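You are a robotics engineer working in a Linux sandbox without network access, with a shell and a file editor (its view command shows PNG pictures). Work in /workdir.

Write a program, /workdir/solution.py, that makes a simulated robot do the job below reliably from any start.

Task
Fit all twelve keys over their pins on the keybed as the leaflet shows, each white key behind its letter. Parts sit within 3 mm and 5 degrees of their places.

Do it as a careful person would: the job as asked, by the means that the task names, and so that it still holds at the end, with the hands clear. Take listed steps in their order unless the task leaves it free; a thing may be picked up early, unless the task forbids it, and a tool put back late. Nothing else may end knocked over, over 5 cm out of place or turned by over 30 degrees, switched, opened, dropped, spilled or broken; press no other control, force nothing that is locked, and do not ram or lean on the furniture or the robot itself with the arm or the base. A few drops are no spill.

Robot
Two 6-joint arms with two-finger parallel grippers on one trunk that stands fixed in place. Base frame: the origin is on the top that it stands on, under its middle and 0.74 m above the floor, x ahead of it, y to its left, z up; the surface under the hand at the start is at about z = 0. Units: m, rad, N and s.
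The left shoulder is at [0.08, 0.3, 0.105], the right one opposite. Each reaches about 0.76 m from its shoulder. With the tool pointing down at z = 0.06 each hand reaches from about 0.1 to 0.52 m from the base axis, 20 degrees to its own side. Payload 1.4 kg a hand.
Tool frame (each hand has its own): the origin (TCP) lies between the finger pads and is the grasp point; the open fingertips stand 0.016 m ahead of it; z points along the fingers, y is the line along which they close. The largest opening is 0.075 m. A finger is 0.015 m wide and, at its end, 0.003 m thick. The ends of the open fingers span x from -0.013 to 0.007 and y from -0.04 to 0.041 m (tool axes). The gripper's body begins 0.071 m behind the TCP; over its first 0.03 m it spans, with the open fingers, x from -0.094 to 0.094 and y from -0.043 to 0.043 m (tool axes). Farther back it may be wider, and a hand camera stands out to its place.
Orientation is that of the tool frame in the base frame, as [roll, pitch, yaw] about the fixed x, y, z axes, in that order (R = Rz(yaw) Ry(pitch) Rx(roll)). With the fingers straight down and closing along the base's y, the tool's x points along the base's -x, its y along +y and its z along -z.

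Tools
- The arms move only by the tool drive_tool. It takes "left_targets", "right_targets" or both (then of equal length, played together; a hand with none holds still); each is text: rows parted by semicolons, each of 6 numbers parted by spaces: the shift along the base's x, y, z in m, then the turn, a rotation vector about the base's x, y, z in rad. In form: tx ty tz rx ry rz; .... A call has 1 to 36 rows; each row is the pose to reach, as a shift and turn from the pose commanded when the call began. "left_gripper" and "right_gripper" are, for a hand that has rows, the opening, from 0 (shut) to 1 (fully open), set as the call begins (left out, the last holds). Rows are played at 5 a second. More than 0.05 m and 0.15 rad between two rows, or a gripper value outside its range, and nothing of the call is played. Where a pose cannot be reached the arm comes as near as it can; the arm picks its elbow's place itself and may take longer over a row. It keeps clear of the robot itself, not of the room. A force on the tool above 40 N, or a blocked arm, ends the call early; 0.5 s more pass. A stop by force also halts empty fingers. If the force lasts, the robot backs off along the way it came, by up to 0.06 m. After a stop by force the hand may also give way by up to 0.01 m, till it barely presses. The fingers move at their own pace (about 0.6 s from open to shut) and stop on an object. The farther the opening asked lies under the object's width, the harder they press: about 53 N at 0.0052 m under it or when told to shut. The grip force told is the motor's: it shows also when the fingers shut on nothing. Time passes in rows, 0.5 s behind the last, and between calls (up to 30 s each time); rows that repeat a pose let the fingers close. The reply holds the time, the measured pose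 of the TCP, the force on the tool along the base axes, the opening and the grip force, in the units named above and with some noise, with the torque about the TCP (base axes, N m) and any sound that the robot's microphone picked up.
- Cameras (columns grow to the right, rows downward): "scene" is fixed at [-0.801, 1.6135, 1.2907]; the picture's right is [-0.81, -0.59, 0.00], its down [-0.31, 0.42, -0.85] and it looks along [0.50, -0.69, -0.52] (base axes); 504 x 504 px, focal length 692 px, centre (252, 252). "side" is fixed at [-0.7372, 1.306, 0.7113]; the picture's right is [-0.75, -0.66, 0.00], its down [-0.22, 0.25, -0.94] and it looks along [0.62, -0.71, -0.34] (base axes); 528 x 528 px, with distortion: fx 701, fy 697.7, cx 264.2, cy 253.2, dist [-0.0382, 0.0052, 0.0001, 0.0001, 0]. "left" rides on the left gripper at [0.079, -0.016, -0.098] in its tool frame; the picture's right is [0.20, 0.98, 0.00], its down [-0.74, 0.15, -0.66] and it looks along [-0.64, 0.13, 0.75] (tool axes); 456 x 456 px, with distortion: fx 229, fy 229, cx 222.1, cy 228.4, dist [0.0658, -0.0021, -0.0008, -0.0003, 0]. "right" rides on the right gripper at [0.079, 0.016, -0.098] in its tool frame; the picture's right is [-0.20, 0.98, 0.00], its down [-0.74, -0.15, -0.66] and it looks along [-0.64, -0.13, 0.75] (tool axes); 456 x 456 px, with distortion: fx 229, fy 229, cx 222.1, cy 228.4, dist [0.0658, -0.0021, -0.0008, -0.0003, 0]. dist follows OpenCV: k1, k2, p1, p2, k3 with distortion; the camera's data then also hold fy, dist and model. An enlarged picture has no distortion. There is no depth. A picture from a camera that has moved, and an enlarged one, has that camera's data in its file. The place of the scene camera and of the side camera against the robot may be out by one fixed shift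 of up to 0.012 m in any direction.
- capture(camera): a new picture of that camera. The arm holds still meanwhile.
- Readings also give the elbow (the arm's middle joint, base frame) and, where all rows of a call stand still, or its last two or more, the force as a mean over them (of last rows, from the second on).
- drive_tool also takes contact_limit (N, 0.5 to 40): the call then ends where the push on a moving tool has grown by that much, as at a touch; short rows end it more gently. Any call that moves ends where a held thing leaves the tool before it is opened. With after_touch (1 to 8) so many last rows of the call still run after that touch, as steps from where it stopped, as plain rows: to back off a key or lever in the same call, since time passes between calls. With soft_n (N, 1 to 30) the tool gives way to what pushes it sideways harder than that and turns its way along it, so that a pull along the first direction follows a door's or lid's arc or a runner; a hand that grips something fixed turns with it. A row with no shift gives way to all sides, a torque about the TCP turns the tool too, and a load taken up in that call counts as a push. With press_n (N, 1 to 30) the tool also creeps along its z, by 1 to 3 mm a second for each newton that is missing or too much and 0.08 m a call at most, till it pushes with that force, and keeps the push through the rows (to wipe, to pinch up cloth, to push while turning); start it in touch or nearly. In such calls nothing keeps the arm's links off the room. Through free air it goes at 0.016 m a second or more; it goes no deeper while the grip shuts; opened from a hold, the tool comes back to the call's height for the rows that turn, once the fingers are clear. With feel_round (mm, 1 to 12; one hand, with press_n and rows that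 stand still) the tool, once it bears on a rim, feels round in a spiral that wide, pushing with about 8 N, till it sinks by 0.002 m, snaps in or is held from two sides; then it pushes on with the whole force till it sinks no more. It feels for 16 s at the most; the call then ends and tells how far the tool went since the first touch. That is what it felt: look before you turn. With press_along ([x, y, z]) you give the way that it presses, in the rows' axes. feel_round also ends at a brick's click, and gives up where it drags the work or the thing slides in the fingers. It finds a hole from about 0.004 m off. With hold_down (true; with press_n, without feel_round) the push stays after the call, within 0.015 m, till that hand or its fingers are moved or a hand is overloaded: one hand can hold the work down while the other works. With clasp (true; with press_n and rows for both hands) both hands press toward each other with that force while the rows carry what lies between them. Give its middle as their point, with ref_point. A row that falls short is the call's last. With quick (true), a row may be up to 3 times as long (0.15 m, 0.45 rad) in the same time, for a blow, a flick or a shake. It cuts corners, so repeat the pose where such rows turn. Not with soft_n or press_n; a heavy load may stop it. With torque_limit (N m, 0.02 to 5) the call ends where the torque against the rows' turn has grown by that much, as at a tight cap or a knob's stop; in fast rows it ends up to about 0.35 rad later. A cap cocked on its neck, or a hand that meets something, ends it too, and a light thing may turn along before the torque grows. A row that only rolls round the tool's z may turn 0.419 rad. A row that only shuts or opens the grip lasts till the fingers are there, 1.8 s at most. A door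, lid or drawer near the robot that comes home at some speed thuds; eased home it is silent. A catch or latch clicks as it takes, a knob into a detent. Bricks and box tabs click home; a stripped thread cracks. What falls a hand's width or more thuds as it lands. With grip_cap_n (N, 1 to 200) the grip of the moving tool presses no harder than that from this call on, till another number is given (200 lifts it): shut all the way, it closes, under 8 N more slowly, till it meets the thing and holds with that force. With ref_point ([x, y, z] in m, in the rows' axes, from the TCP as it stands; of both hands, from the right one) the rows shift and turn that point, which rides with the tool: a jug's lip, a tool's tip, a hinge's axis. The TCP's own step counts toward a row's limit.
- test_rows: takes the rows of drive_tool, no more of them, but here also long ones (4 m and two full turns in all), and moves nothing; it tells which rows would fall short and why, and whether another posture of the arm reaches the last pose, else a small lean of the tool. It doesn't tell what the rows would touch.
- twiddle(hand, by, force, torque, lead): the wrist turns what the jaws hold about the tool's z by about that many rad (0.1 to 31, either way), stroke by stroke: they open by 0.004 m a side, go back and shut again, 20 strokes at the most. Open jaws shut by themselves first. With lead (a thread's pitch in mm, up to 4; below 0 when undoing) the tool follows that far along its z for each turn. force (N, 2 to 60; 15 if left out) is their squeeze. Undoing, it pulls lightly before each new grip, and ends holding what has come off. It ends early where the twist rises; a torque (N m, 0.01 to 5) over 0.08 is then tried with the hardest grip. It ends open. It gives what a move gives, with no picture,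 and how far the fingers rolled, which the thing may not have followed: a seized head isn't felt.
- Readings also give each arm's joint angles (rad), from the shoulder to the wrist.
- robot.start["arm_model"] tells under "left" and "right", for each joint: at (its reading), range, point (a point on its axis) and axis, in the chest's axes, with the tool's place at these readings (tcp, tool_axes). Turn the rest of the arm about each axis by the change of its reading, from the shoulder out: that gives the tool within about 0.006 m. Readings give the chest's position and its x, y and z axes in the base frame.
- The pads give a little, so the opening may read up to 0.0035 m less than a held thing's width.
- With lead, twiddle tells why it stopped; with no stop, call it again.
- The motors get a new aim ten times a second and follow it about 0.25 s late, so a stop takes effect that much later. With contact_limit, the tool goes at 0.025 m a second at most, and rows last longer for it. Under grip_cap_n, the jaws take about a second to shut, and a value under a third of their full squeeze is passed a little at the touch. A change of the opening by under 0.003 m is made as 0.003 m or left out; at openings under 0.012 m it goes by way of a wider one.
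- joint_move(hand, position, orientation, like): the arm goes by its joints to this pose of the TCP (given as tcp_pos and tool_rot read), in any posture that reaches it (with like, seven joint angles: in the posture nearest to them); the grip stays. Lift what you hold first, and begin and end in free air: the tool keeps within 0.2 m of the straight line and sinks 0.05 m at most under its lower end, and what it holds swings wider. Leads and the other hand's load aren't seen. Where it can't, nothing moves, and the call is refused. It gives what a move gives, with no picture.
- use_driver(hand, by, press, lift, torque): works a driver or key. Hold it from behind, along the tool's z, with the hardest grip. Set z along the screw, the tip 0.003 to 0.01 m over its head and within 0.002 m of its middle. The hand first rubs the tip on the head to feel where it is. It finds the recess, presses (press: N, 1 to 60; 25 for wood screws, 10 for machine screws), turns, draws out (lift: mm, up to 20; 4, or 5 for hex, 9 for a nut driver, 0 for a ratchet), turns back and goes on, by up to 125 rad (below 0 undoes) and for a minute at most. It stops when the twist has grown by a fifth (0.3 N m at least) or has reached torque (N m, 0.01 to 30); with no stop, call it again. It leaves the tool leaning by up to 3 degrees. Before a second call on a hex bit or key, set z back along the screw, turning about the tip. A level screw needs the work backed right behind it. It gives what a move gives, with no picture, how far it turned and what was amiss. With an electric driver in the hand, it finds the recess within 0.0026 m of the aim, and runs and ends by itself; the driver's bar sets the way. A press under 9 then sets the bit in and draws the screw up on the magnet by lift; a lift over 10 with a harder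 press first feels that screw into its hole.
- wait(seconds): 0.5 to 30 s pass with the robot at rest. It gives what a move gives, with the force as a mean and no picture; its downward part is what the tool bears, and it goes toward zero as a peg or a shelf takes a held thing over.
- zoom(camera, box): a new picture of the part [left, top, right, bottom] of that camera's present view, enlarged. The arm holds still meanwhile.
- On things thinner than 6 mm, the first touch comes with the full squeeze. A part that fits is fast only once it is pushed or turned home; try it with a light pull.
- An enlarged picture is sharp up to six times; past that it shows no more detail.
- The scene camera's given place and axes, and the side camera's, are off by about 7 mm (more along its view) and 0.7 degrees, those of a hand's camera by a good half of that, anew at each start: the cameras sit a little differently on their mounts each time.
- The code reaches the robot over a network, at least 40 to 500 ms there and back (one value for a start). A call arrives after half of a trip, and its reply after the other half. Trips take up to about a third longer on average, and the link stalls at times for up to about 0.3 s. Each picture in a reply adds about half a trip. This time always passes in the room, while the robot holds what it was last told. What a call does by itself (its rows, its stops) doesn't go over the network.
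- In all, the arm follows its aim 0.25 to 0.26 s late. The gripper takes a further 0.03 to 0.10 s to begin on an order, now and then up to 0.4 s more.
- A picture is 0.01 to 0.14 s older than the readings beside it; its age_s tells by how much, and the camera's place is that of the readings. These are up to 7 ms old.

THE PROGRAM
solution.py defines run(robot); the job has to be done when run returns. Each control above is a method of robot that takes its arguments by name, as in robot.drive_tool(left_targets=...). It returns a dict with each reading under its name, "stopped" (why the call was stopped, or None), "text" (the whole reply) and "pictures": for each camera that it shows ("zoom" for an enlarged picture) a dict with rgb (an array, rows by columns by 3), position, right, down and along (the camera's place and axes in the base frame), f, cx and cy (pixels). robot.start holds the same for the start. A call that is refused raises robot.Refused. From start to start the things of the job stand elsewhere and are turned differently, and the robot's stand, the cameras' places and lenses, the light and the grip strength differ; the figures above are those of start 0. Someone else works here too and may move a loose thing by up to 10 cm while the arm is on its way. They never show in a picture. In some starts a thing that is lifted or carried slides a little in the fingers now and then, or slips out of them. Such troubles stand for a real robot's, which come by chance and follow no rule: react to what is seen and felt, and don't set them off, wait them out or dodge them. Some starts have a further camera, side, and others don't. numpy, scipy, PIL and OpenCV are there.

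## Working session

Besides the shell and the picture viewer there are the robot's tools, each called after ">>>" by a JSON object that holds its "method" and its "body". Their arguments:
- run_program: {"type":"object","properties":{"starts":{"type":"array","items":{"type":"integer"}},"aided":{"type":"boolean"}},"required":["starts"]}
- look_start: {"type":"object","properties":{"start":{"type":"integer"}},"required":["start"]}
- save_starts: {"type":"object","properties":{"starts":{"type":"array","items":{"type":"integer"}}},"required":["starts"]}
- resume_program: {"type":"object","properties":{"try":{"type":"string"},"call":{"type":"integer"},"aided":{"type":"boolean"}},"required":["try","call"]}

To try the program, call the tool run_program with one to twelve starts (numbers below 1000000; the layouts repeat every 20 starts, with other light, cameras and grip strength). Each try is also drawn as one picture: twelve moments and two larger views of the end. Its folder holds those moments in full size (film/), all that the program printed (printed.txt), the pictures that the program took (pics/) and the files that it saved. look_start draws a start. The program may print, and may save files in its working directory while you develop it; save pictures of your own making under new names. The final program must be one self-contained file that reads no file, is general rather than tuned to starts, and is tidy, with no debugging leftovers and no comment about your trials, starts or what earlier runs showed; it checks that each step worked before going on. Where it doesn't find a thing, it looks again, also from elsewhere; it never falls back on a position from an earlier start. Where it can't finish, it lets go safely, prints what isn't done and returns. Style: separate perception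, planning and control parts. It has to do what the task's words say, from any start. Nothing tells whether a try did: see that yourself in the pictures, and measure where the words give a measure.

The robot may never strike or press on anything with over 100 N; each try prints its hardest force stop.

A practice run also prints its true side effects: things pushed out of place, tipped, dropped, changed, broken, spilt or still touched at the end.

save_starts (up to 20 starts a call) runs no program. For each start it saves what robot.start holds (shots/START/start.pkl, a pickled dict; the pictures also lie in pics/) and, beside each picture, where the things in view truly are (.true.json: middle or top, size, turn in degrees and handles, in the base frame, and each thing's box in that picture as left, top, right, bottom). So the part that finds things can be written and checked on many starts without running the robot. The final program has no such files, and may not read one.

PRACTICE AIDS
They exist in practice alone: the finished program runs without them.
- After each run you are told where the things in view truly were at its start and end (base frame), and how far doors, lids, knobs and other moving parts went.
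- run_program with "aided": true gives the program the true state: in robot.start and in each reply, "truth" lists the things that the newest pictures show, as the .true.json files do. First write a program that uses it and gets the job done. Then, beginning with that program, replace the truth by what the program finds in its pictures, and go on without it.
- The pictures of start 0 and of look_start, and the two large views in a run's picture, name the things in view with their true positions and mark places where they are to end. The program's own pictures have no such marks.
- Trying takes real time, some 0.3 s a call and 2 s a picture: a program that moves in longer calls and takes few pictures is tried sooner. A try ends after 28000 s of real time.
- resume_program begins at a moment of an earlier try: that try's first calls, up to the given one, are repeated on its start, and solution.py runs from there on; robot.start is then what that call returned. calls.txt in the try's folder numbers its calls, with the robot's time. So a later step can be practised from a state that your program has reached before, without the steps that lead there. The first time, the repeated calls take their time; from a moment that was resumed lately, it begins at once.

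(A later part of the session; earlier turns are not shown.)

```bash
cd /workdir; cat src/b_see.py | head -520
```

```text
# ======================================================================================================================
# Perception
# ======================================================================================================================

# How far a body may be from where it is believed to be: along it, across it and upward.
FIXED = spread(0.01, 0.002)
ON_BOARD = spread((15, 15, 0.05), (0.03, 0.03, 6))
ON_PINS = spread((0.4, 0.3, 0.3), (0.4, 0.15, 0.15))
OVER_PINS = spread((1, 0.7, 6), (0.7, 4, 0.4))
IN_FINGERS = spread((4, 0.5, 3), (0.4, 4, 0.4))
GRIPPED = spread(0.25, 0.2)
OFFERED = spread(4, 2)
ASKEW = spread((6, 6, 0.1), (0.1, 0.1, 3))
ANYHOW = spread(10, (20, 10, 10))


@dataclass(eq=False)
class Body:
    """The keybed or a key. A held key's pose is in the frame of its hand's camera, with the face toward the hand."""
    kind: str
    pose: np.ndarray
    slack: np.ndarray
    seat: Seat = None
    held: bool = False
    face: int = 0

    @property
    def shape(self):
        return KEY_SHAPES.get(self.kind, KEYBED_SHAPE)

    @property
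    def centre(self):
        return apply(self.pose, self.shape.centre)

    @property
    def covariance(self):
        turn = adjoint(rolled(-self.face))
        return turn @ self.slack @ turn.T

    @property
    def flat_pose(self):
        """The pose in which it would rest on the board at its place."""
        return flat(*self.centre[:2], heading(self.pose)) @ self.shape.rest(self.face)

    @property
    def loose(self):
        return self.kind in KEY_SHAPES and not self.seat and not self.held


def cast(shapes, poses, origins, directions):
    """For each ray: how far along it a shape is met, which one that is (-1: none), and the block and its paint."""
    origins, directions = np.broadcast_arrays(origins, directions)
    count = len(origins)
    distance, which, block, paint = np.full(count, np.inf), np.full(count, -1), np.full(count, 0), np.full(count, BOARD)
    for index, (shape, frame) in enumerate(zip(shapes, poses)):
        reach, part = shape.cast(apply(inverse(frame), origins), directions @ frame[:3, :3])
        near = reach < distance
        distance[near], which[near], block[near], paint[near] = reach[near], index, part[near], shape.paint[part[near]]
    return distance, which, block, paint


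def room(bodies, points, direction=(0.0, 0.0, -1.0)):
    """How far each point can go this way till it meets one of the bodies or the board; below 0 if it is past that."""
    origins = points - 100 * np.array(direction)
    distance = cast([body.shape for body in bodies], [body.pose for body in bodies], origins, direction)[0]
    return np.minimum(distance - 100, points[:, 2] / -direction[2])


def finger_outlines(opening):
    return [(FINGER + (0, opening / 2, 0)) * (1, side, 1) for side in (1, -1)]


class Picture:
    """A picture from a hand camera, with its colours balanced on the board. Points are given in the camera's frame."""

    def __init__(self, shot, usual_gain=1.4):
        rgb = np.array(shot["rgb"], np.float32)
        board = rgb[(rgb[..., 2] > 1.4 * rgb[..., 0]) & (rgb[..., 2] > 60)]
        self.gain = COLOURS[BOARD] / np.median(board, axis=0) if len(board) > 5000 else usual_gain
        self.rgb = rgb * np.float32(self.gain)
        self.focal = np.array([shot["f"], shot.get("fy", shot["f"])])
        self.middle = np.array([shot["cx"], shot["cy"]]) - 0.5
        self.distortion = shot.get("dist", np.zeros(5))
        self.hidden = np.zeros(self.rgb.shape[:2], bool)

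    def project(self, points):
        k1, k2, p1, p2, k3 = self.distortion
        depth = np.maximum(points[..., 2], 1e-3)
        x, y = np.clip(points[..., 0] / depth, -9, 9), np.clip(points[..., 1] / depth, -9, 9)
        r = np.minimum(x * x + y * y, 4)
        gain = 1 + r * (k1 + r * (k2 + r * k3))
        bent = [x * gain + 2 * p1 * x * y + p2 * (r + 2 * x * x), y * gain + p1 * (r + 2 * y * y) + 2 * p2 * x * y]
        return np.stack(bent, -1) * self.focal + self.middle

    def sample(self, pixels):
        pixels = pixels.astype(np.float32)
        return cv2.remap(self.rgb, pixels[..., 0], pixels[..., 1], cv2.INTER_CUBIC, borderMode=cv2.BORDER_REPLICATE)

    def lookup(self, image, points, outside):
        """The values of an image of this picture's size at these points."""
        column, row = np.moveaxis(np.rint(self.project(points)).astype(int), -1, 0)
        rows, columns = self.hidden.shape
        inside = (points[..., 2] > 10) & (column > 3) & (row > 3) & (column < columns - 4) & (row < rows - 4)
        return np.where(inside, image[row.clip(0, rows - 1), column.clip(0, columns - 1)], outside)

    def shows(self, points):
        return ~self.lookup(self.hidden, points, True)

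    def hide_gripper(self, mount, opening):
        """Leave out of all later use what the fingers and the gripper's body cover."""
        mask = np.zeros(self.hidden.shape, np.uint8)
        parts = [list(product((6, 20), (-70, 0, 70), (-56, -85)))]
        for outline in finger_outlines(opening):
            base = [outline[0] * (1, 1.06, 1.25), outline[0] * (1, 1.06, 1), outline[3] - (0, 0, 75)]
            parts += [outline[1:], np.vstack([outline[[0, 1, 5]], base])]
        for part in parts:
            pixels = self.project(apply(inverse(mount), part))
            cv2.fillConvexPoly(mask, cv2.convexHull(np.rint(pixels).astype(np.int32)), 1)
        mask[int(self.middle[1] + self.focal[1] / 2):] = 1
        self.hidden = cv2.dilate(mask, cv2.getStructuringElement(cv2.MORPH_ELLIPSE, (7, 7))) > 0

    @cached_property
    def paints(self):
        """The paint that each pixel seems to show."""
        red, green, blue = np.moveaxis(cv2.GaussianBlur(self.rgb, (0, 0), 0.7), -1, 0)
        dark = np.uint8((blue < 56) | ((blue < 100) & (red > 0.49 * blue) & (red < blue)))
        tests = {UNSEEN: self.hidden,
                 FELT: (red > 1.55 * green) & (red > 35),
                 WOOD: (red > blue) & (red > 35),
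                 IVORY: (red > 120) & (red > 0.7 * blue),
                 EBONY: cv2.morphologyEx(dark, cv2.MORPH_OPEN, np.ones((5, 5), np.uint8)) > 0,
                 BOARD: red < 0.52 * blue}
        return np.select(list(tests.values()), list(tests), OTHER).astype(np.uint8)

    def find_edges(self, points, tangents, outward, contrasts, reach):
        """Search across each expected edge, this many pixels either way, for a step of colour as in contrasts."""
        pixels = self.project(points)
        along = unit(self.project(points + 0.1 * tangents) - pixels)
        across = along[:, ::-1] * (1, -1)
        across *= np.sign(((self.project(points + 0.1 * outward) - pixels) * across).sum(1))[:, None]
        steps = np.arange(-reach - 4, reach + 4.1, 0.5)
        line = pixels[:, None] + steps[:, None] * across[:, None]
        profile = sum(self.sample(line + side * along[:, None]) for side in (-1.2, 0, 1.2)) / 3
        taps = np.arange(-3, 3.1, 0.5)
        kernel = taps * np.exp(-taps ** 2 / 2)
        signal = (profile * unit(contrasts)[:, None]).sum(2)
        slope = cv2.filter2D(signal, -1, kernel[None] / kernel[taps > 0].sum(), borderType=cv2.BORDER_REPLICATE)
        before, peak, after = slope[:, 7:-9], slope[:, 8:-8], slope[:, 9:-7]
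        strength = np.linalg.norm(contrasts, axis=1)[:, None]
        is_peak = (peak >= before) & (peak > after) & (peak > np.maximum(0.05 * strength, 5))
        merit = is_peak * np.minimum(peak, 0.5 * strength) * np.exp(-0.5 * (steps[8:-8] / reach) ** 2)
        best = np.arange(len(points)), merit.argmax(1)
        bend = np.minimum(before[best] - 2 * peak[best] + after[best], -1e-6)
        offset = steps[8:-8][best[1]] + 0.25 * (before[best] - after[best]) / bend
        # Blur makes the brighter side of an edge look a little wider than it is.
        inner, middle, outer = (profile[best[0], best[1] + index].mean(1) for index in (4, 8, 12))
        offset += 0.16 * np.clip((outer - inner) / (middle + 10), -1.5, 1.5)
        return Edges(self, pixels + offset[:, None] * across, across, is_peak[best])


@dataclass
class Edges:
    """Where a picture shows the edges that were searched for."""
    picture: Picture
    pixels: np.ndarray
    across: np.ndarray
    found: np.ndarray

    def misses(self, points):
        miss = ((self.picture.project(points) - self.pixels) * self.across).sum(1)
        return np.where(self.found, miss, 1e3)

    def equations(self, points, tolerance):
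        """The points' misses in pixels and their slopes against a twist in the camera's frame, weighted robustly."""
        miss = self.misses(points)
        slope = np.stack([(self.misses(points + 0.05 * axis) - miss) / 0.05 for axis in np.eye(3)], 1)
        weight = self.found / (1 + (miss / tolerance) ** 2) / max(1.0, tolerance)
        return weight * miss, weight[:, None] * np.c_[slope, np.cross(points, slope)]


def fit_mount(picture, opening, nominal, mount):
    """Move the camera on the tool till the fingers' outline lies on the picture's; tell what share of it does."""
    information = np.linalg.inv(spread(6, 0.25))
    rows = [(start + share * (end - start), unit(end - start), side)
            for outline, side in zip(finger_outlines(opening), (1, -1))
            for start, end, count in zip(outline, outline[1:], (16, 10, 2, 5, 12))
            for share in np.linspace(0.15, 0.6 if end[0] < -20 else 0.85, count)]
    outline, directions, sides = map(np.array, zip(*rows))
    contrasts = np.tile((-25.0, 5.0, 40.0), (len(outline), 1))
    for reach in (20, 14, 10, 7, 5, 3, 2, 2):
        points, tangents = apply(inverse(mount), outline), directions @ mount[:3, :3]
        outward = unit(np.cross(points, tangents)) * sides[:, None]
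        edges = picture.find_edges(points, tangents, outward, contrasts, reach)
        for _ in range(3):
            miss, slope = edges.equations(apply(inverse(mount), outline), max(0.5, reach / 2))
            pull = slope.T @ miss - information @ to_twist(inverse(nominal) @ mount)
            mount = mount @ from_twist(np.linalg.solve(slope.T @ slope + information, pull))
    hits = np.abs(edges.misses(apply(inverse(mount), outline))) < 0.8
    return mount, min(hits[sides == side].mean() for side in (1, -1))


def find_mount(picture, opening, nominal):
    """The camera's pose on the tool that fits a picture of the open fingers best, and how well it does."""
    starts = [nominal @ pose(shift) for shift in product((0, -6, 6), (0, -6, 6), (0, -9, 9))]
    return max((fit_mount(picture, opening, nominal, start) for start in starts), key=lambda fit: fit[1])


@dataclass
class Match:
    """What a picture says about the camera's pose and the bodies in view."""
    camera: np.ndarray
    covariance: np.ndarray
    poses: dict
    overall: float = 0.0  # the share of all expected edges that are there
    support: dict = field(default_factory=dict)  # the same for each body; the keybed's counts the keys on it
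    evidence: dict = field(default_factory=dict)  # how many edge points were expected
    slack: dict = field(default_factory=dict)  # how uncertain each body's pose still is

    def shows(self, body):
        return self.evidence.get(body, 0) >= 25

    def confirms(self, body, needed=0.6):
        return self.shows(body) and self.support[body] >= needed

    def denies(self, body):
        return self.evidence.get(body, 0) >= 40 and self.support[body] < 0.4

    def fixed(self, without=None):
        """The bodies as they were seen, to serve as the backdrop of another match."""
        return [replace(body, pose=frame) for body, frame in self.poses.items() if body is not without]


def is_home(seen, key):
    """Whether a match shows a key of the keybed down on its pins."""
    return seen.confirms(key, 0.7) and np.abs(hole_errors(key.kind, seen.poses[key], key.pose)).max() < 2


def expected_edges(picture, shapes, poses, count):
    """The edge points that should show of the first few shapes, which have these poses in the camera's frame.

    Each comes with its owner, its place on it, its direction, the way out, whether it bounds a face that is seen
    almost edge-on, and two colour steps to look for: one that is blind to the steps close beside it, and the plain one.
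    """
    parts = []
    for index, (shape, frame) in enumerate(zip(shapes[:count], poses)):
        sight = unit(shape.edge - inverse(frame)[:3, 3])
        corner = shape.edge_normals.sum(1) / (1 + shape.edge_normals.prod(1).sum(1, keepdims=True))
        outward = unit(np.cross(sight, shape.tangent))
        outward *= np.sign((outward * corner).sum(1))[:, None]
        rounded = shape.edge + (outward - corner) * shape.radius[shape.edge_block, None]
        facing = -(sight[:, None] * shape.edge_normals).sum(2)
        keep = (facing > 0).any(1) & picture.shows(apply(frame, shape.edge))
        grazing = (np.abs(shape.tangent[:, 0]) > 0.9) & (np.abs(sight[:, 1]) < 0.4)
        edge_on = ((facing > 0) & (facing < 0.15)).any(1)
        turn = frame[:3, :3].T
        columns = (np.full(len(keep), index), rounded, apply(frame, shape.edge), shape.tangent @ turn, outward @ turn,
                   shape.edge_block, grazing, edge_on)
        parts.append([column[keep] for column in columns])
    owner, local, points, tangents, outward, block, grazing, edge_on = map(np.concatenate, zip(*parts))
    pixel = outward * points[:, 2:] / picture.focal[0]
    rays = np.concatenate([points + step * pixel for step in (-2.5, -0.8, 0.8, 2.5, -0.1, 0.1)])
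    distance, which, part, paints = (values.reshape(6, -1) for values in cast(shapes, poses, np.zeros(3), rays))
    steps = np.diff(COLOURS[paints[:4]], axis=0)
    beside = steps[[0, 2]].transpose(1, 0, 2)
    overlap = np.linalg.solve(beside @ beside.transpose(0, 2, 1) + 100 * np.eye(2), beside @ steps[1][..., None])
    blind = steps[1] - (overlap * beside).sum(1)
    keep = (which[4] == owner) & (part[4] == block) & (distance[5] > 0.99) & (np.linalg.norm(blind, axis=1) > 45)
    keep &= ((paints[4] == paints[1]) | (paints[5] == paints[2])) & ~np.isin(paints[1:3], (IVORY, SHADED_IVORY)).all(0)
    # At a grazing angle, the side of a black key mirrors its surroundings.
    keep &= ~(grazing & (which[1] == which[2]) & (np.sort(paints[1:3], axis=0).T == (WOOD, EBONY)).all(1))
    return [values[keep] for values in (owner, local, tangents, outward, edge_on, blind, steps[1])]


def match(picture, camera, covariance, bodies, reach, start=None, backdrop=()):
    """Move the camera and the bodies, each within its uncertainty, till the models' edges lie on the picture's.

    The start may give other poses than the believed ones to begin with; the camera's stands under None. The bodies of
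    the backdrop stay as they are.
    """
    priors = [camera] + [body.pose for body in bodies]
    frames = [(start or {}).get(body, prior) for body, prior in zip([None] + bodies, priors)]
    information = np.linalg.inv(block_diag(covariance, *[body.covariance for body in bodies]))
    everything = bodies + list(backdrop)

    def in_camera():
        back, poses = inverse(frames[0]), frames[1:] + [body.pose for body in backdrop]
        return [frame if body.held else back @ frame for body, frame in zip(everything, poses)]

    def placed(owner, local):
        poses = np.array(in_camera())[owner]
        return (poses[:, :3, :3] @ local[..., None])[..., 0] + poses[:, :3, 3]

    for width in [width for width in (26, 19, 13, 8, 5, 3) if width <= reach] + [2]:
        owner, local, tangents, outward, edge_on, blind, plain = expected_edges(
            picture, [body.shape for body in everything], in_camera(), len(bodies))
        if not len(owner):
            return Match(camera, covariance, dict(zip(bodies, priors[1:])))
        edges = picture.find_edges(placed(owner, local), tangents, outward, blind, width)
        for tolerance in (width, width / 1.5, width / 2.5, width / 3):
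            miss, slope = edges.equations(placed(owner, local), tolerance)
            slopes = np.zeros((len(miss), len(information)))
            for index, (body, frame) in enumerate(zip(bodies, in_camera())):
                own = owner == index
                slopes[own, :6] = 0 if body.held else -slope[own]
                slopes[own, 6 * index + 6:6 * index + 12] = slope[own] @ adjoint(frame)
            drift = np.concatenate([to_twist(inverse(prior) @ frame) for prior, frame in zip(priors, frames)])
            normal = slopes.T @ slopes + information
            step = -np.linalg.solve(normal, slopes.T @ miss + information @ drift)
            frames = [frame @ from_twist(twist) for frame, twist in zip(frames, step.reshape(-1, 6))]
    points = placed(owner, local)
    hue = plain - np.outer(plain @ unit(COLOURS[IVORY]), unit(COLOURS[IVORY]))
    searches = [edges] + [picture.find_edges(points, tangents, outward, contrasts, 2) for contrasts in (plain, hue)]
    hit = np.any([np.abs(search.misses(points)) < 1.1 for search in searches], axis=0)
    # An edge that is missing in deep shade, or at a face that is seen almost edge-on, tells nothing.
    sides = picture.project(points)[:, None] + edges.across[:, None] * np.array([[-2], [2]])
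    told = hit | ((picture.sample(sides).max((1, 2)) > 75) & ~edge_on)
    overall = hit.sum() / (told.sum() + 1)
    left = np.linalg.inv(normal).reshape(len(frames), 6, len(frames), 6)
    result = Match(frames[0], left[0, :, 0], dict(zip(bodies, frames[1:])), overall)
    for index, (body, frame) in enumerate(zip(bodies, in_camera())):
        lengthwise = np.abs(tangents @ frame[:3, 0]) > 0.5
        parts = [other for other, key in enumerate(bodies) if other == index or (key.seat and body.kind == "keybed")]
        groups = [hit[told & np.isin(owner, parts) & (lengthwise == kind)] for kind in (True, False)]
        result.support[body] = min((group.sum() + 1.5) / (len(group) + 2) for group in groups)
        result.evidence[body], result.slack[body] = sum(map(len, groups)), left[index + 1, :, index + 1]
    return result


def is_settled(covariance):
    """Whether a camera's pose is known well enough for the nearest edges in its picture to be the right ones."""
    return np.trace(covariance[:3, :3]) < 4 ** 2


def match_scene(picture, camera, covariance, bodies):
    """The best match, trying other starts for the camera as long as many edges are missing."""
    shifts = list(np.vstack([np.eye(3), -np.eye(3)]) * 9)
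    if not is_settled(covariance):
        shifts += [flat(0, 0, turn * np.pi / 4)[:3, 0] * radius for radius in (20, 34) for turn in range(8)]
    best = match(picture, camera, covariance, bodies, 13)
    for shift in shifts:
        if best.evidence and best.overall < (0.7 if is_settled(covariance) else 0.88):
            other = match(picture, camera, covariance, bodies, 13, {None: pose(shift) @ camera})
            best = other if other.overall > best.overall + 0.05 else best
    return best


def refit(picture, seen, key):
    """Amend a match for a key whose edges were only partly found, if it fits clearly better somewhere near."""
    slack, changes = key.slack, [pose((shift, 0, 0)) for shift in (0, 4, -4, 8, -8, 12, -12)]
    if key.seat:
        slack, (front, rear) = OVER_PINS, HOLES[key.kind][:, 0]
        changes = [pose((front, 0, first), (0, (first - second) / (rear - front), 0)) @ pose((-front, 0, 0))
                   for first, second in product((0, PIN_LENGTH / 2, PIN_LENGTH), repeat=2)]
    elif key.held:
        slack, pivot = IN_FINGERS, pose(key.shape.centre) @ rolled(-key.face)
        changes += [pivot @ pose((0, 0, drop), (0, pitch * DEG, 0)) @ inverse(pivot)
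                    for drop, pitch in product((0, -4), (0, 5, -5, 11, -11, 18, -18))]
    needed = seen.support.get(key, 1) + 0.1
    for change in changes:
        if needed < 0.92:
            guess = replace(key, pose=key.pose @ change, slack=slack)
            other = match(picture, seen.camera, FIXED, [guess], 5, backdrop=seen.fixed(key))
            if other.confirms(guess) and other.support[guess] > needed:
                seen.poses[key], seen.evidence[key] = other.poses[guess], other.evidence[guess]
                seen.support[key] = needed = other.support[guess]


class Template:
    """A key in one way of lying, as spots of each paint that it shows from above and a ring of spots around."""
    SPACING, COUNT = 3.0, 29

    def __init__(self, kind, slack, face=0, front=0.0, rear=0.0):
        shape = KEY_SHAPES[kind]
        rest = shape.rest(face, front, rear)
        corners = apply(rest, shape.corners)
        spots = grid(corners.min(0)[:2] - 3 * self.SPACING, corners.max(0)[:2] + 3 * self.SPACING, self.SPACING)
        depth, which, _, paint = cast([shape], [rest], np.insert(spots, 2, 100, axis=1), (0.0, 0.0, -1.0))
        inside = which == 0
        gaps = np.linalg.norm(spots[:, None] - spots[inside], axis=2)
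        nearest = np.nonzero(inside)[0][gaps.argmin(1)]
        paint, height = paint[nearest], 2 * np.rint(50 - depth[nearest] / 2)
        groups = [np.nonzero(inside & (paint == own))[0] for own in (WOOD, IVORY, EBONY)]
        groups.append(np.nonzero(np.abs(gaps.min(1) - 2 * self.SPACING) < self.SPACING / 2)[0])
        used = np.concatenate([group[np.linspace(0, len(group) - 1, self.COUNT).astype(int)]
                               for group in groups if len(group) > 20])
        end = spots[inside & (spots[:, 0] > spots[inside, 0].max() - 12)].mean(0)
        self.spots, self.inside, self.paint, self.height = spots[used] - end, inside[used], paint[used], height[used]
        self.key = Body(kind, pose(np.r_[-end, 0]) @ rest, slack, face=face)
        self.end_height = height[groups[0][-1]]


STANDING = [Template(kind, ON_BOARD) for kind in ("C", "D", "E", BLACK)]


@cache
def fallen(kind):
    """Templates for a key that lies on any face: first on the board, then on top of other things."""
    heights = ((0, 0), (22, 0), (0, 22), (45, 0), (0, 45), (22, 22), (45, 22), (22, 45), (42, 42))
    return [Template(kind, ANYHOW, face, *ends) for ends, face in product(heights, range(4))]


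def expected_paints(picture, camera, bodies):
    """The paints that a picture should show, roughly: higher blocks cover lower ones."""
    blocks = []
    for body in bodies:
        corners = apply(camera @ body.pose if body.held else body.pose, body.shape.corners).reshape(-1, 8, 3)
        blocks += zip(corners, body.shape.paint)
    image = np.full(picture.hidden.shape, BOARD, np.uint8)
    for corners, paint in sorted(blocks, key=lambda block: block[0][:, 2].max()):
        points = apply(inverse(camera), corners)
        points = np.linspace(points, points[np.roll(range(8), 4)], 8).reshape(-1, 3)
        pixels = np.int32(np.rint(picture.project(points[points[:, 2] > 20])))
        if len(pixels):
            cv2.fillConvexPoly(image, cv2.convexHull(pixels), int(IVORY if paint == SHADED_IVORY else paint))
    return image


def widened(mask, reach):
    disc = cv2.getStructuringElement(cv2.MORPH_ELLIPSE, (2 * reach + 1, 2 * reach + 1))
    return cv2.dilate(np.uint8(mask), disc) > 0


class TopView:
    """The paints of a picture, laid out on level planes over the board, and which of them known bodies explain."""
    CELL, SPAN, MARGIN = 2.0, 560.0, 90

    def __init__(self, picture, camera, known=()):
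        self.picture, self.camera, self.planes = picture, camera, {}
        expected, self.unexplained = expected_paints(picture, camera, known), picture.paints.copy()
        for paint in (FELT, IVORY, WOOD, EBONY):
            self.unexplained[widened(expected == paint, 3) & (picture.paints == paint)] = OTHER
        self.origin = camera[:2, 3] + camera[:2, 2] * 150 - self.SPAN / 2
        self.cells = np.moveaxis(np.mgrid[0:self.SPAN:self.CELL, 0:self.SPAN:self.CELL], 0, -1) + self.origin

    def plane(self, height):
        """All the paints at this height, and the unexplained ones."""
        if height not in self.planes:
            points = apply(inverse(self.camera), np.insert(self.cells, 2, height, axis=2))
            planes = [self.picture.lookup(image, points, UNSEEN) for image in (self.picture.paints, self.unexplained)]
            self.planes[height] = [np.pad(plane, self.MARGIN, constant_values=UNSEEN) for plane in planes]
        return self.planes[height]

    def place(self, cells):
        return self.origin + (np.array(cells) - self.MARGIN) * self.CELL

    def felt_patches(self):
        """The flat pose of each patch of felt that is about as large as the keybed."""
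        count, labels = cv2.connectedComponents(np.uint8(self.plane(28.0)[0] == FELT))
        boxes = [cv2.minAreaRect(np.argwhere(labels == label)) for label in range(1, count)]
        return [flat(*self.place(middle), angle * DEG) for middle, sides, angle in boxes
                if np.abs(np.array(sides) * self.CELL / KEYBED_SHAPE.size[:2] - 1).max() < 0.35]

    def candidates(self, template):
        """Keys, each with a score, that lie where the picture has the template's paints."""
        places = np.argwhere(self.plane(template.end_height)[1] == WOOD)
        places = places[np.linalg.norm(self.place(places) - self.camera[:2, 3], axis=1) < 1.35 * self.camera[2, 3]]
        places = places[::len(places) // 2000 + 1]
        floor, fits = np.isin(self.plane(0.0)[1], (BOARD, OTHER)), []
        for inside, paint, height in zip(template.inside, template.paint, template.height):
            paints, unexplained = self.plane(height)
            fit = paints == paint if inside else floor | (unexplained == BOARD) | (unexplained == OTHER)
            fits.append(np.maximum(np.uint8(fit) * 2, paints == UNSEEN))
        fits, strides, scored = np.array(fits), np.array([len(floor), 1]), []
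        for yaw in np.arange(0, 360, 3) * DEG:
            offsets = np.rint(template.spots @ flat(0, 0, yaw)[:2, :2].T / self.CELL).astype(int)
            hits = fits.ravel()[(places @ strides)[:, None] + offsets @ strides + np.arange(len(fits)) * floor.size]
            shares = hits.reshape(len(places), len(fits) // template.COUNT, template.COUNT).mean(2) / 2
            scores = (shares.min(1) + 2 * shares.mean(1)) / 3
            scored += [(scores[i], *self.place(places[i]), yaw) for i in np.argsort(-scores)[:60] if scores[i] > 0.7]
        chosen = []
        for score, x, y, yaw in sorted(scored, reverse=True):
            if all(np.hypot(x - other[1], y - other[2]) > 20 for other in chosen):
                chosen.append((score, x, y, yaw))
        return [(score, replace(template.key, pose=flat(*place) @ template.key.pose)) for score, *place in chosen]


def glyph(ink):
    """The inked part of an image at a standard size, for comparing letters."""
    rows, columns = np.nonzero(ink > 0.5)
    ink = ink[rows.min():rows.max() + 1, columns.min():columns.max() + 1]
    ink = cv2.GaussianBlur(cv2.resize(np.float32(ink), (20, 26), interpolation=cv2.INTER_AREA), (0, 0), 1.0)
    return unit(ink.ravel() - ink.mean())


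GLYPHS = {letter: glyph(cv2.putText(np.zeros((99, 99), np.uint8), letter, (9, 85), cv2.FONT_HERSHEY_SIMPLEX, 3, 1, 9))
          for letter in TAIL_OFFSETS}


def read_letter(picture, frame):
    """The letter on the head of a white key at this pose in the camera's frame; None if it isn't clear."""
    (front, right), (rear, left) = LETTER_AREA
    spots = np.moveaxis(np.mgrid[rear:front:-0.25, left:right:-0.25], 0, -1)
    points = apply(frame, np.insert(spots, 2, KEY_SHAPES["D"].size[2], axis=2))
    if picture.shows(points).mean() < 0.97:
        return None
    grey = picture.sample(picture.project(points)).mean(2)
    dark, light = np.percentile(grey, (4, 70))
    ink = np.clip((light - grey) / max(light - dark, 1), 0, 1)
    _, labels, stats, middles = cv2.connectedComponentsWithStats(np.uint8(ink > 0.5))
    central = np.abs(middles / ink.shape[::-1] - 0.5).max(1) < 0.3
    wanted = [label for label in np.nonzero(central & (stats[:, cv2.CC_STAT_AREA] > 60))[0] if label]
    if dark > 0.75 * light or not wanted:
        return None
    seen = glyph(ink * cv2.dilate(np.uint8(np.isin(labels, wanted)), np.ones((7, 7), np.uint8)))
    (best, letter), (second, _) = sorted(((seen @ sample, name) for name, sample in GLYPHS.items()), reverse=True)[:2]
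    return letter if best > max(0.7, second + 0.05) else None


def paints_agree(picture, camera, key, known):
    """Whether a key is in plain sight and has its own paints there, which the known bodies don't account for."""
    frames = [body.pose if body.held else inverse(camera) @ body.pose for body in [key] + known]
    points = apply(frames[0], key.shape.core)
    _, which, _, own = cast([body.shape for body in [key] + known], frames, np.zeros(3), points)
    behind = cast([body.shape for body in known], frames[1:], np.zeros(3), points)[3]
    own[own == SHADED_IVORY] = IVORY
    seen = picture.lookup(picture.paints, points, UNSEEN)
    visible = (which == 0) & (seen != UNSEEN)
    # Shade makes any paint look black, and ebony may mirror the board.
    wrong = (seen != own) & (np.isin(seen, (FELT, IVORY, WOOD)) | (seen == BOARD) & (own != EBONY))
    wood = visible & (own == WOOD)
```

```bash
cd /workdir; sed -n '520,800p' src/b_see.py
```

```text
    wood = visible & (own == WOOD)
    fresh = wood & (seen == WOOD) & (behind != WOOD)
    return visible.mean() > 0.7 and wrong[visible].mean() < 0.16 and fresh.sum() > 0.3 * wood.sum()


def is_buried(key, bodies):
    """Whether a good part of a key would lie within or under other bodies."""
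    return (room(bodies, apply(key.pose, key.shape.core[::7]) + (0, 0, 2)) < 0).mean() > 0.3


def upper_face(frame):
    return round(np.arctan2(*frame[2, 1:3]) / (np.pi / 2)) % 4


def triangulate(views, key):
    """Fit a key to two matched pictures in turn, each adding to what the other told; tell how well it fits both."""
    core = apply(key.pose, key.shape.core)
    others = [(picture, seen) for picture, seen in views[1:]
              if picture.shows(apply(inverse(seen.camera), core)).mean() > 0.6]
    if not others:
        return 0.0
    key.face, fits = 0, []
    for (picture, seen), reach in zip([others[0], views[0]] * 2, (19, 8, 5, 3)):
        fitted = match(picture, seen.camera, seen.covariance, [key], reach, backdrop=seen.fixed())
        if fitted.evidence.get(key, 0) < 45:
            return 0.0
        key.pose, key.slack = fitted.poses[key], fitted.slack[key]
        fits.append(fitted.support[key])
    key.face, key.slack = upper_face(key.pose), ASKEW
    fit = min(fits[2:]) * paints_agree(picture, fitted.camera, key, seen.fixed())
    if np.abs(apply(key.pose, key.shape.corners) - apply(key.flat_pose, key.shape.corners)).max() < 4:
        key.pose = key.flat_pose
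    return fit


def recognise(views, key):
    """Fit a guessed key to matched pictures and read its letter; tell how well it fits, or 0 unless it is whole."""
    picture, seen = views[0]
    for reach in (13, 8):
        fitted = match(picture, seen.camera, seen.covariance, [key], reach, backdrop=seen.fixed())
        key.pose, frame = fitted.poses[key], inverse(fitted.camera) @ fitted.poses[key]
        key.face = upper_face(key.pose)
        if key.kind != BLACK and key.face == 0:
            key.kind = read_letter(picture, frame)
        if not key.kind or not fitted.confirms(key, 0.2):
            return 0.0
    ends = key.shape.corners[np.abs(key.shape.corners[:, 0] - key.shape.centre[0]) > key.shape.centre[0] - 1]
    if not picture.shows(apply(frame, ends)).all() or fitted.evidence[key] < 60:
        return 0.0
    fit = fitted.support[key] * paints_agree(picture, fitted.camera, key, seen.fixed())
    if key.slack is ON_BOARD or fit < 0.7:
        return fit
    key.slack = fitted.slack[key]
    return triangulate(views, key)


def new_keys(views, templates):
    """The keys that the first of some matched pictures shows besides the known ones.

    One picture doesn't tell how high a key lies. So a key that doesn't stand on the board must also fit another.
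    """
    picture, seen = views[0]
    view, resting = TopView(picture, seen.camera, seen.fixed()), [body for body in seen.fixed() if not body.held]
    guesses = [guess for template in (templates if views[1:] else STANDING) for guess in view.candidates(template)]
    guesses = [key for _, key in sorted(guesses, key=lambda guess: -guess[0]) if not is_buried(key, resting)][:60]
    fits, new = {key: recognise(views, key) for key in guesses}, []
    # A black key's shape also fits part of a white one.
    for key in sorted(guesses, key=lambda key: -fits[key] - 0.05 * (key.slack is ON_BOARD) + 0.1 * (key.kind == BLACK)):
        if fits[key] >= 0.85 and not is_buried(key, resting + new):
            new.append(key)
    return new


class Calibration:
    """A running estimate of where an arm's tool and camera truly are for given joint readings.

    Its state is the base's shift, the six joint offsets, and a twist at the tool that fades as the arm moves on.
    """
    PASSING = spread(1.2, 0.25)

    def __init__(self, chain, mount):
        self.chain, self.mount = chain, mount
        self.state = np.r_[0, 0, -BOARD_THICKNESS, np.zeros(12)]
        self.last_angles = chain.rest
        self.doubt()

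    def doubt(self):
        """Trust the estimate no more than at first, till the keybed has been found."""
        self.covariance = np.diag(np.r_[40, 40, 5, np.array([3, 1.5, 1.5, 3, 3, 3]) * DEG, np.zeros(6)] ** 2)
        self.covariance[9:, 9:] = self.PASSING
        self.anchored = False

    def tool(self, angles, state=None):
        state = self.state if state is None else state
        return pose(state[:3]) @ self.chain.forward(angles + state[3:9])[0] @ from_twist(state[9:])

    def angles(self, tool):
        """The joint readings at which the tool is truly at this pose, or None."""
        angles = self.chain.solve(pose(-self.state[:3]) @ tool @ inverse(from_twist(self.state[9:])))
        return None if angles is None else angles - self.state[3:9]

    def nearest_angles(self, tool):
        """The same, or else the readings within the joints' ranges that bring the tool nearest to the pose."""
        angles, ranges = self.angles(tool), (self.chain.limits + (0.02, -0.02)).T
        if self.chain.margin(angles) > 0.02:
            return angles
        start = np.clip(self.last_angles if angles is None else angles, *ranges)
        return least_squares(lambda trial: difference(tool, self.tool(trial)) * np.repeat((1, 200), 3), start,
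                             bounds=ranges).x

    def predict(self, angles):
        """The camera's pose at these joint readings, and its covariance."""
        keep = 0.8 * np.exp(-np.linalg.norm(angles - self.last_angles) / 0.3)
        fade = np.r_[np.ones(9), np.full(6, keep)]
        self.state, self.last_angles = self.state * fade, angles
        self.covariance *= np.outer(fade, fade)
        self.covariance[9:, 9:] += (1 - keep ** 2) * self.PASSING
        camera, slopes = self.linearised()
        return camera, slopes @ self.covariance @ slopes.T

    def linearised(self):
        camera = self.tool(self.last_angles) @ self.mount
        nudged = [self.tool(self.last_angles, self.state + nudge) @ self.mount for nudge in np.eye(15) * 1e-5]
        return camera, np.array([to_twist(inverse(camera) @ other) / 1e-5 for other in nudged]).T

    def correct(self, seen):
        """Take over what a match says about the camera whose pose was last predicted."""
        for _ in range(3):
            camera, slopes = self.linearised()
            expected = slopes @ self.covariance @ slopes.T
            gain = self.covariance @ slopes.T @ np.linalg.inv(expected)
            self.state = self.state + gain @ to_twist(inverse(camera) @ seen.camera)
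        self.covariance -= gain @ (expected - seen.covariance) @ gain.T
        self.anchored = True


class Ground:
    """A map of where the board has been seen to be bare, and where something unknown has been seen on it."""
    CELL, ORIGIN = 3.0, np.array([0.0, -660.0])

    def __init__(self):
        self.cells = np.insert(np.moveaxis(np.mgrid[:220, :440], 0, -1) * self.CELL + self.ORIGIN, 2, 0, axis=2)
        self.paint = np.full(self.cells.shape[:2], UNSEEN)

    def update(self, picture, seen):
        covered = widened(expected_paints(picture, seen.camera, seen.fixed()) != BOARD, 5)
        near = np.linalg.norm(self.cells - seen.camera[:3, 3], axis=2) < 2 * seen.camera[2, 3]
        points = apply(inverse(seen.camera), self.cells[near])
        paint = picture.lookup(np.where(covered, UNSEEN, picture.paints), points, UNSEEN)
        self.paint[near] = np.where(np.isin(paint, (BOARD, WOOD, IVORY)), paint, self.paint[near])

    def index(self, points):
        return np.rint((points[..., :2] - self.ORIGIN) / self.CELL).astype(int).clip(0, np.array(self.paint.shape) - 1)

    def clearance(self, bodies, points):
        """How far these points are from the bodies and from wherever else the board isn't known to be bare."""
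        unknown = widened(~widened(self.paint == BOARD, 6), 6)
        taken = np.uint8(unknown | widened(~widened(~np.isin(self.paint, (WOOD, IVORY)), 1), 1))
        for body in bodies:
            for corners in apply(body.pose, body.shape.corners).reshape(-1, 8, 3):
                cv2.fillConvexPoly(taken, cv2.convexHull(np.int32(self.index(corners)[:, ::-1])), 1)
        distance = cv2.distanceTransform(1 - taken, cv2.DIST_L2, 5) * self.CELL
        return distance[tuple(np.moveaxis(self.index(points), -1, 0))]


class Scene:
    """Where the keybed and the keys are believed to be."""

    def __init__(self):
        self.keybed = None
        self.keys = []
        self.last_seen = {}
        self.ground = Ground()
        self.views = []

    def resting(self, without=None):
        return [body for body in [self.keybed] + self.keys if body not in (None, without) and not body.held]

    def loose(self, kind):
        return [key for key in self.keys if key.kind == kind and key.loose]

    def occupant(self, seat):
        return next((key for key in self.keys if key.seat is seat), None)

    def place_of(self, seat):
        return self.keybed.pose @ seat.pose

    def missing(self, kind):
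        """How many keys of a kind aren't known."""
        return sum(seat.kind == kind for seat in SEATS) - sum(key.kind == kind for key in self.keys)

    def fit(self, key, seat):
        key.pose, key.slack, key.seat = self.place_of(seat), ON_PINS, seat

    def drop(self, key):
        self.keys = [other for other in self.keys if other is not key]

    def lose(self, key):
        """Give up a key's pose, but remember where to look for it."""
        self.drop(key)
        self.last_seen[key.kind] = key.centre

    def admit(self, new):
        """Take in keys that have just been found. If that makes too many, the nearest like one has moved here."""
        for key in new:
            if self.missing(key.kind) <= 0:
                stale = [other for other in self.loose(key.kind) if other not in new and key.slack is ON_BOARD]
                if not stale:
                    continue
                self.drop(min(stale, key=lambda other: np.linalg.norm(other.centre - key.centre)))
            self.keys.append(key)

    def locate_keybed(self, picture, camera, covariance):
        """Search the picture for the keybed, and return the camera's pose as the keybed tells it, or None."""
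        found = []
        for patch, quarter in product(TopView(picture, camera).felt_patches(), range(4)):
            guess = Body("keybed", patch @ flat(0, 0, quarter * np.pi / 2), ON_BOARD)
            seated = [replace(key, pose=guess.pose @ key.seat.pose, slack=ON_BOARD) for key in self.keys if key.seat]
            seen = match(picture, camera, covariance, [guess] + seated, 26)
            if seen.confirms(guess) and seen.evidence[guess] > 250:
                found.append((seen.support[guess], seen.poses[guess], seen.camera))
        if not found:
            return None
        _, frame, camera = max(found, key=lambda entry: entry[0])
        self.keybed = self.keybed or Body("keybed", flat(*frame[:2, 3], heading(frame)), FIXED)
        return self.keybed.pose @ inverse(frame) @ camera

    def update(self, picture, calibration, angles, load=None, focus=(), templates=()):
        """Bring the scene and an arm's calibration in line with a new picture, and return the match.

        The keys in focus are searched for more widely, and the templates tell which unknown keys to search for.
        """
        camera, covariance = calibration.predict(angles)
        loads = [load] if load else []
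        if calibration.anchored:
            seen = match_scene(picture, camera, covariance, self.resting() + loads)
        elif (start := self.locate_keybed(picture, camera, covariance)) is not None:
            seen = match(picture, camera, covariance, self.resting() + loads, 13, {None: start})
        else:
            return Match(camera, covariance, {})
        in_view = seen.evidence.get(self.keybed, 0)
        if in_view > 250 and not seen.confirms(self.keybed, 0.45):
            calibration.doubt()
        if in_view > 60 and not is_settled(covariance) and not seen.confirms(self.keybed, 0.8):
            return Match(camera, covariance, {})
        for key in focus:
            refit(picture, seen, key)
        gone = [key for key in self.keys if key.loose and seen.denies(key)]
        for key in gone:
            self.lose(key)
            del seen.poses[key]
        self.views = [(picture, seen)] + self.views[:3] if templates else []
        if templates or gone:
            self.admit(new_keys(self.views or [(picture, seen)], templates or STANDING))
            seen = match(picture, camera, covariance, self.resting() + loads, 3, {None: seen.camera, **seen.poses})
        if any(seen.confirms(body) for body in self.resting()) and (in_view <= 250 or seen.confirms(self.keybed, 0.45)):
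            calibration.correct(seen)
        for key in self.keys:
            if key.loose and (seen.confirms(key, 0.4) if key in focus else seen.confirms(key, 0.85)):
                key.pose = seen.poses[key]
        self.ground.update(picture, seen)
        return seen
```

```bash
cd /workdir; cat src/c_plan.py
```

```text
# ======================================================================================================================
# Planning
# ======================================================================================================================

LOOSE_HEIGHT = KEY_SHAPES[BLACK].size[2]
HEADROOM = 10.0
JOINT_RESERVE = 0.08
STOPOVER_ROOM = 24.0
RELEASE_PLAY = 8.0
PITCHES = (8, 14, 2, 20, 26, 32)


class Setback(Exception):
    """A step didn't work out."""


class Stuck(Setback):
    """A key lies so that no hand can bring it to its seat."""


@dataclass(frozen=True)
class Grasp:
    """A way to hold a key that has this face toward the hand.

    The fingertips reach over it by the bite at a station along it, and lean away from the camera by the pitch in
    degrees. The camera is over the key's front, unless reversed. Before they shut, the fingers have this much play.
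    """
    kind: str
    face: int
    station: float
    bite: float
    pitch: float = 0.0
    reverse: bool = False
    play: float = 20.0

    @cached_property
    def section(self):
        """The bounds of the key's blocks at the station, with the face turned up."""
        blocks = KEY_SHAPES[self.kind].corners.reshape(-1, 8, 3)
        blocks = blocks[(blocks[:, :, 0].min(1) < self.station) & (self.station < blocks[:, :, 0].max(1))]
        corners = apply(rolled(self.face), blocks.reshape(-1, 3))
        return np.array([corners.min(0), corners.max(0)])

    @property
    def width(self):
        return np.ptp(self.section[:, 1])

    @cached_property
    def tool(self):
        """The tool's pose in the key's frame."""
        spot = (self.station, self.section[:, 1].mean(), self.section[1, 2] - self.bite)
        return (rolled(-self.face) @ pose(spot, (0, 0, np.pi * self.reverse)) @ pose(turn=(0, -self.pitch * DEG, 0))
                @ POINTING_DOWN @ pose((-FINGER[2, 0], 0, -FINGERTIP)))

    def squared(self, in_tool):
        """Where a key that stood between the fingers at this pose is once they have shut on it."""
        frame = in_tool @ rolled(-self.face)
        along, across = unit(frame[:3, 0] * (1, 0, 1)), np.array([0, np.sign(frame[1, 1]), 0])
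        origin = frame[:3, 3] * (1, 0, 1) - across * self.section[:, 1].mean()
        return pose(origin, np.c_[along, across, np.cross(along, across)]) @ rolled(self.face)


def hand_points(least, most):
    """Points on the leading side of the hand, in the tool's frame, as it opens from one width to another."""
    fingers = [(x, side * y, FINGERTIP - back - (x < -5)) for back, side in product((0, 10, 22), (1, -1))
               for x in np.linspace(FINGER[2, 0], FINGER[4, 0] - back, 3)
               for y in np.linspace(least / 2 + 0.5, most / 2 + 4 + 0.18 * back, 5)]
    return np.vstack([fingers, PALM])


def release_room(scene, tool, opening):
    """How far an open hand at this pose is above the things that lie round the place of its key."""
    return room(scene.resting(), apply(tool, hand_points(opening, opening))).min()


def with_room(scene, key, grasp):
    """The grasp with as much play as the things round the key leave the fingers; None if there is too little."""
    tool, bodies = key.pose @ grasp.tool, [key] + [body for body in scene.resting() if not is_buried(body, [key])]
    for play in (20, 14, 9, 6.5):
        if room(bodies, apply(tool, hand_points(grasp.width + 1, grasp.width + play)), tool[:3, 2]).min() > 1.5:
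            return replace(grasp, play=play)
    return None


def lift_needed(scene, tool, carried=None):
    """How far a tool must be raised for the hand, and a key (kind, pose in the tool) in it, to clear all nearby."""
    points = hand_points(30, 30)[::2]
    if carried:
        kind, in_tool = carried
        points = np.vstack([points, apply(in_tool, KEY_SHAPES[kind].edge[::12])])
    points = apply(tool, points)
    floor = np.full(len(points), LOOSE_HEIGHT)
    for body in scene.resting():
        corners = apply(flat(0, 0, -heading(body.pose)) @ body.pose, body.shape.corners)
        local = apply(flat(0, 0, -heading(body.pose)), points)
        near = ((local > corners.min(0) - 25) & (local < corners.max(0) + 25))[:, :2].all(1)
        floor[near] = np.maximum(floor[near], corners[:, 2].max())
    return max(0.0, (floor + HEADROOM - points[:, 2]).max())


def backed_off(scene, tool):
    """The tool's pose, drawn back along the fingers till they clear all nearby."""
    return tool @ pose((0, 0, lift_needed(scene, tool) / tool[2, 2]))


def route(scene, calibration, start, goal, carried):
    """Tool poses along a straight line, turning as the joints would, and raised where something is in the way."""
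    ends = [calibration.nearest_angles(end) for end in (start, goal)]
    turn = np.abs((ends[1] - ends[0])[[0, 5]]).sum() / 2 + np.linalg.norm(difference(goal, start)[3:]) / 2
    count = 1 + int(max(np.linalg.norm(goal[:3, 3] - start[:3, 3]) / 20, turn / 0.08))
    path = [pose(between(start, goal, share)[:3, 3], calibration.tool(ends[0] + share * (ends[1] - ends[0]))[:3, :3])
            for share in np.linspace(0, 1, count + 1)]
    lifts = [lift_needed(scene, tool, carried) for tool in path]
    return [raised(tool, max(lifts[max(0, index - 1):index + 2])) for index, tool in enumerate(path)]


def ease(calibration, tool):
    """The least distance of the joints from their ends at this pose of the tool."""
    return calibration.chain.margin(calibration.angles(tool))


def carrying_ease(scene, calibration, kind, frame, in_tool):
    """The same for holding a key at this pose, and above it."""
    tool = frame @ inverse(in_tool)
    below = ease(calibration, tool)
    if below < 0:
        return below
    return min(below, ease(calibration, raised(tool, lift_needed(scene, tool, (kind, in_tool)))))


def viewpoint(calibration, spot, swing=0.0, aside=0.0):
    """A pose within the arm's reach from which its camera looks down on a spot, turned by the swing.

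    A spot that lies aside is seen past the fingers, with more of what lies beyond it.
    """
    outward = spot[:2] - calibration.chain.points[0, :2]
    yaw = np.clip(np.arctan2(outward[1], outward[0]) + swing, -1.7, 1.7)
    view = flat(-0.4 * abs(aside), aside, 0, 110)
    for short, pitch in product(sorted(range(-100, 400, 20), key=lambda short: (short < 0, abs(short))), (6, 14, 22)):
        tool = flat(*spot[:2] - short * unit(outward), yaw) @ view @ pose(turn=(0, -pitch * DEG, 0)) @ POINTING_DOWN
        if ease(calibration, tool) > JOINT_RESERVE:
            return tool
    raise Setback("a place can't be looked at")


def room_at(scene, key, frames):
    """For each of these poses, how far a key's middle line would be from anything else on the board."""
    spines = np.array([apply(frame, key.shape.spine(16)) for frame in frames])
    return scene.ground.clearance(scene.resting(key), spines).min(1)


def stopovers(scene, key):
    """Poses in which a key can lie on the bare board round the keybed, the roomiest and straightest first."""
    rest = key.shape.rest(key.face)
    places = np.array(list(product(range(-170, 91, 10), range(-280, 281, 10), np.arange(-90, 91, 15) * DEG)))
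    frames = [scene.keybed.pose @ flat(*place) @ rest for place in places]
    rooms = room_at(scene, key, frames)
    merits = np.minimum(rooms, STOPOVER_ROOM + 10) - np.abs(places[:, 2]) - np.abs(places[:, 1]) / 100
    return [frames[index] for index in np.argsort(-merits) if rooms[index] > STOPOVER_ROOM]


def place_to_put_down(scene, calibration, key, in_tool):
    """A stopover that an arm can reach with the key that it holds."""
    for frame in stopovers(scene, key):
        if carrying_ease(scene, calibration, key.kind, frame, in_tool) > JOINT_RESERVE:
            return frame
    raise Setback("there is no free place to put the key down")


def sidestep(scene, seat):
    """How far to aim beside a white key's place, to keep off the neighbour that is already there."""
    whites = [key.seat for key in scene.keys if key.seat and BLACK not in (key.kind, seat.kind)]
    gaps = [seat.pose[1, 3] - other.pose[1, 3] for other in whites]
    return 0.4 * sum(np.sign(gap) for gap in gaps if abs(gap) < 25)


@dataclass
class Transfer:
    """One hand takes a key and brings it to its seat, to a stopover, or to where the other hand takes it over."""
    side: str
    grasp: Grasp
    goal: np.ndarray
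    is_stopover: bool = False
    taker: "Transfer" = None


class Planner:
    """Finds the next transfer of a key on its way to a seat."""

    def __init__(self, scene, calibrations, key, seat):
        self.scene, self.calibrations, self.key, self.seat = scene, calibrations, key, seat

    def ease(self, transfer, frame):
        return carrying_ease(self.scene, self.calibrations[transfer.side], self.key.kind, frame,
                             inverse(transfer.grasp.tool))

    def insertions(self):
        """The key is gripped as deep as lets it go well down its pins before the fingers meet its neighbours."""
        kind, place = self.key.kind, self.scene.place_of(self.seat)
        others = Scene()
        others.keybed, others.keys = self.scene.keybed, [key for key in self.scene.keys if key.seat]
        for station in STATIONS[kind]:
            level = Grasp(kind, 0, station, 0)
            depth = release_room(others, place @ level.tool, level.width + RELEASE_PLAY)
            if depth > -1:
                return [Transfer(side, Grasp(kind, 0, station, np.clip(depth + 1.5, 5, 10), pitch), place)
                        for pitch, side in product(PITCHES[:4], self.calibrations)]
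        return []

    def handovers(self):
        """Each hand leans in from its own side, so that the second one gets the key by the next face toward its top."""
        kind, face, found = self.key.kind, self.key.face, []
        for (giver, taker), x, pitch in product(permutations(self.calibrations), (280, 340), PITCHES[:4]):
            turn = 1 if giver == "left" else -1
            if face != -turn % 4:
                goal = pose((x, 0, 90)) @ rolled(face - turn / 2) @ pose(-self.key.shape.centre)
                taking = Transfer(taker, Grasp(kind, (face - turn) % 4, STATIONS[kind][0], 9, 8), goal)
                if self.ease(taking, goal) > JOINT_RESERVE:
                    found.append(Transfer(giver, Grasp(kind, face, STATIONS[kind][-1], 8, pitch), goal, taker=taking))
        return found

    def begun(self, transfer, start):
        """The transfer with its grasp fitted to the key at this pose, and how easy that is; None if it can't be."""
        value = self.ease(transfer, start)
        grasp = value > JOINT_RESERVE and with_room(self.scene, replace(self.key, pose=start), transfer.grasp)
        return (replace(transfer, grasp=grasp), value) if grasp else None

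    def easiest(self, endings, start):
        """Of transfers, each with its ease at its goal, the first that is easy from this start, else the easiest."""
        options = [(begun[0], min(begun[1], value, 2 * JOINT_RESERVE)) for transfer, value in endings
                   if (begun := self.begun(transfer, start))]
        return max(options, key=lambda option: option[1])[0] if options else None

    def next_transfer(self):
        key = self.key
        endings = [(transfer, value) for transfer in (self.handovers() if key.face else self.insertions())
                   if (value := self.ease(transfer, transfer.goal)) > JOINT_RESERVE]
        if direct := self.easiest(endings, key.pose):
            return direct
        places = stopovers(self.scene, key)
        places = places[:60] + places[60::len(places) // 200 + 1]
        useful = cache(lambda index: self.easiest(endings, places[index]) is not None)
        for bite, station, reverse, pitch, side in product(
                (10, 7, 5), STATIONS[key.kind], (False, True), PITCHES, self.calibrations):
            grasp = Grasp(key.kind, key.face, station, bite, pitch, reverse)
            if begun := self.begun(Transfer(side, grasp, None, is_stopover=True), key.pose):
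                for index, place in enumerate(places):
                    if useful(index) and self.begun(begun[0], place):
                        return replace(begun[0], goal=place)
        raise Stuck("no hand can bring the key to its seat")
```

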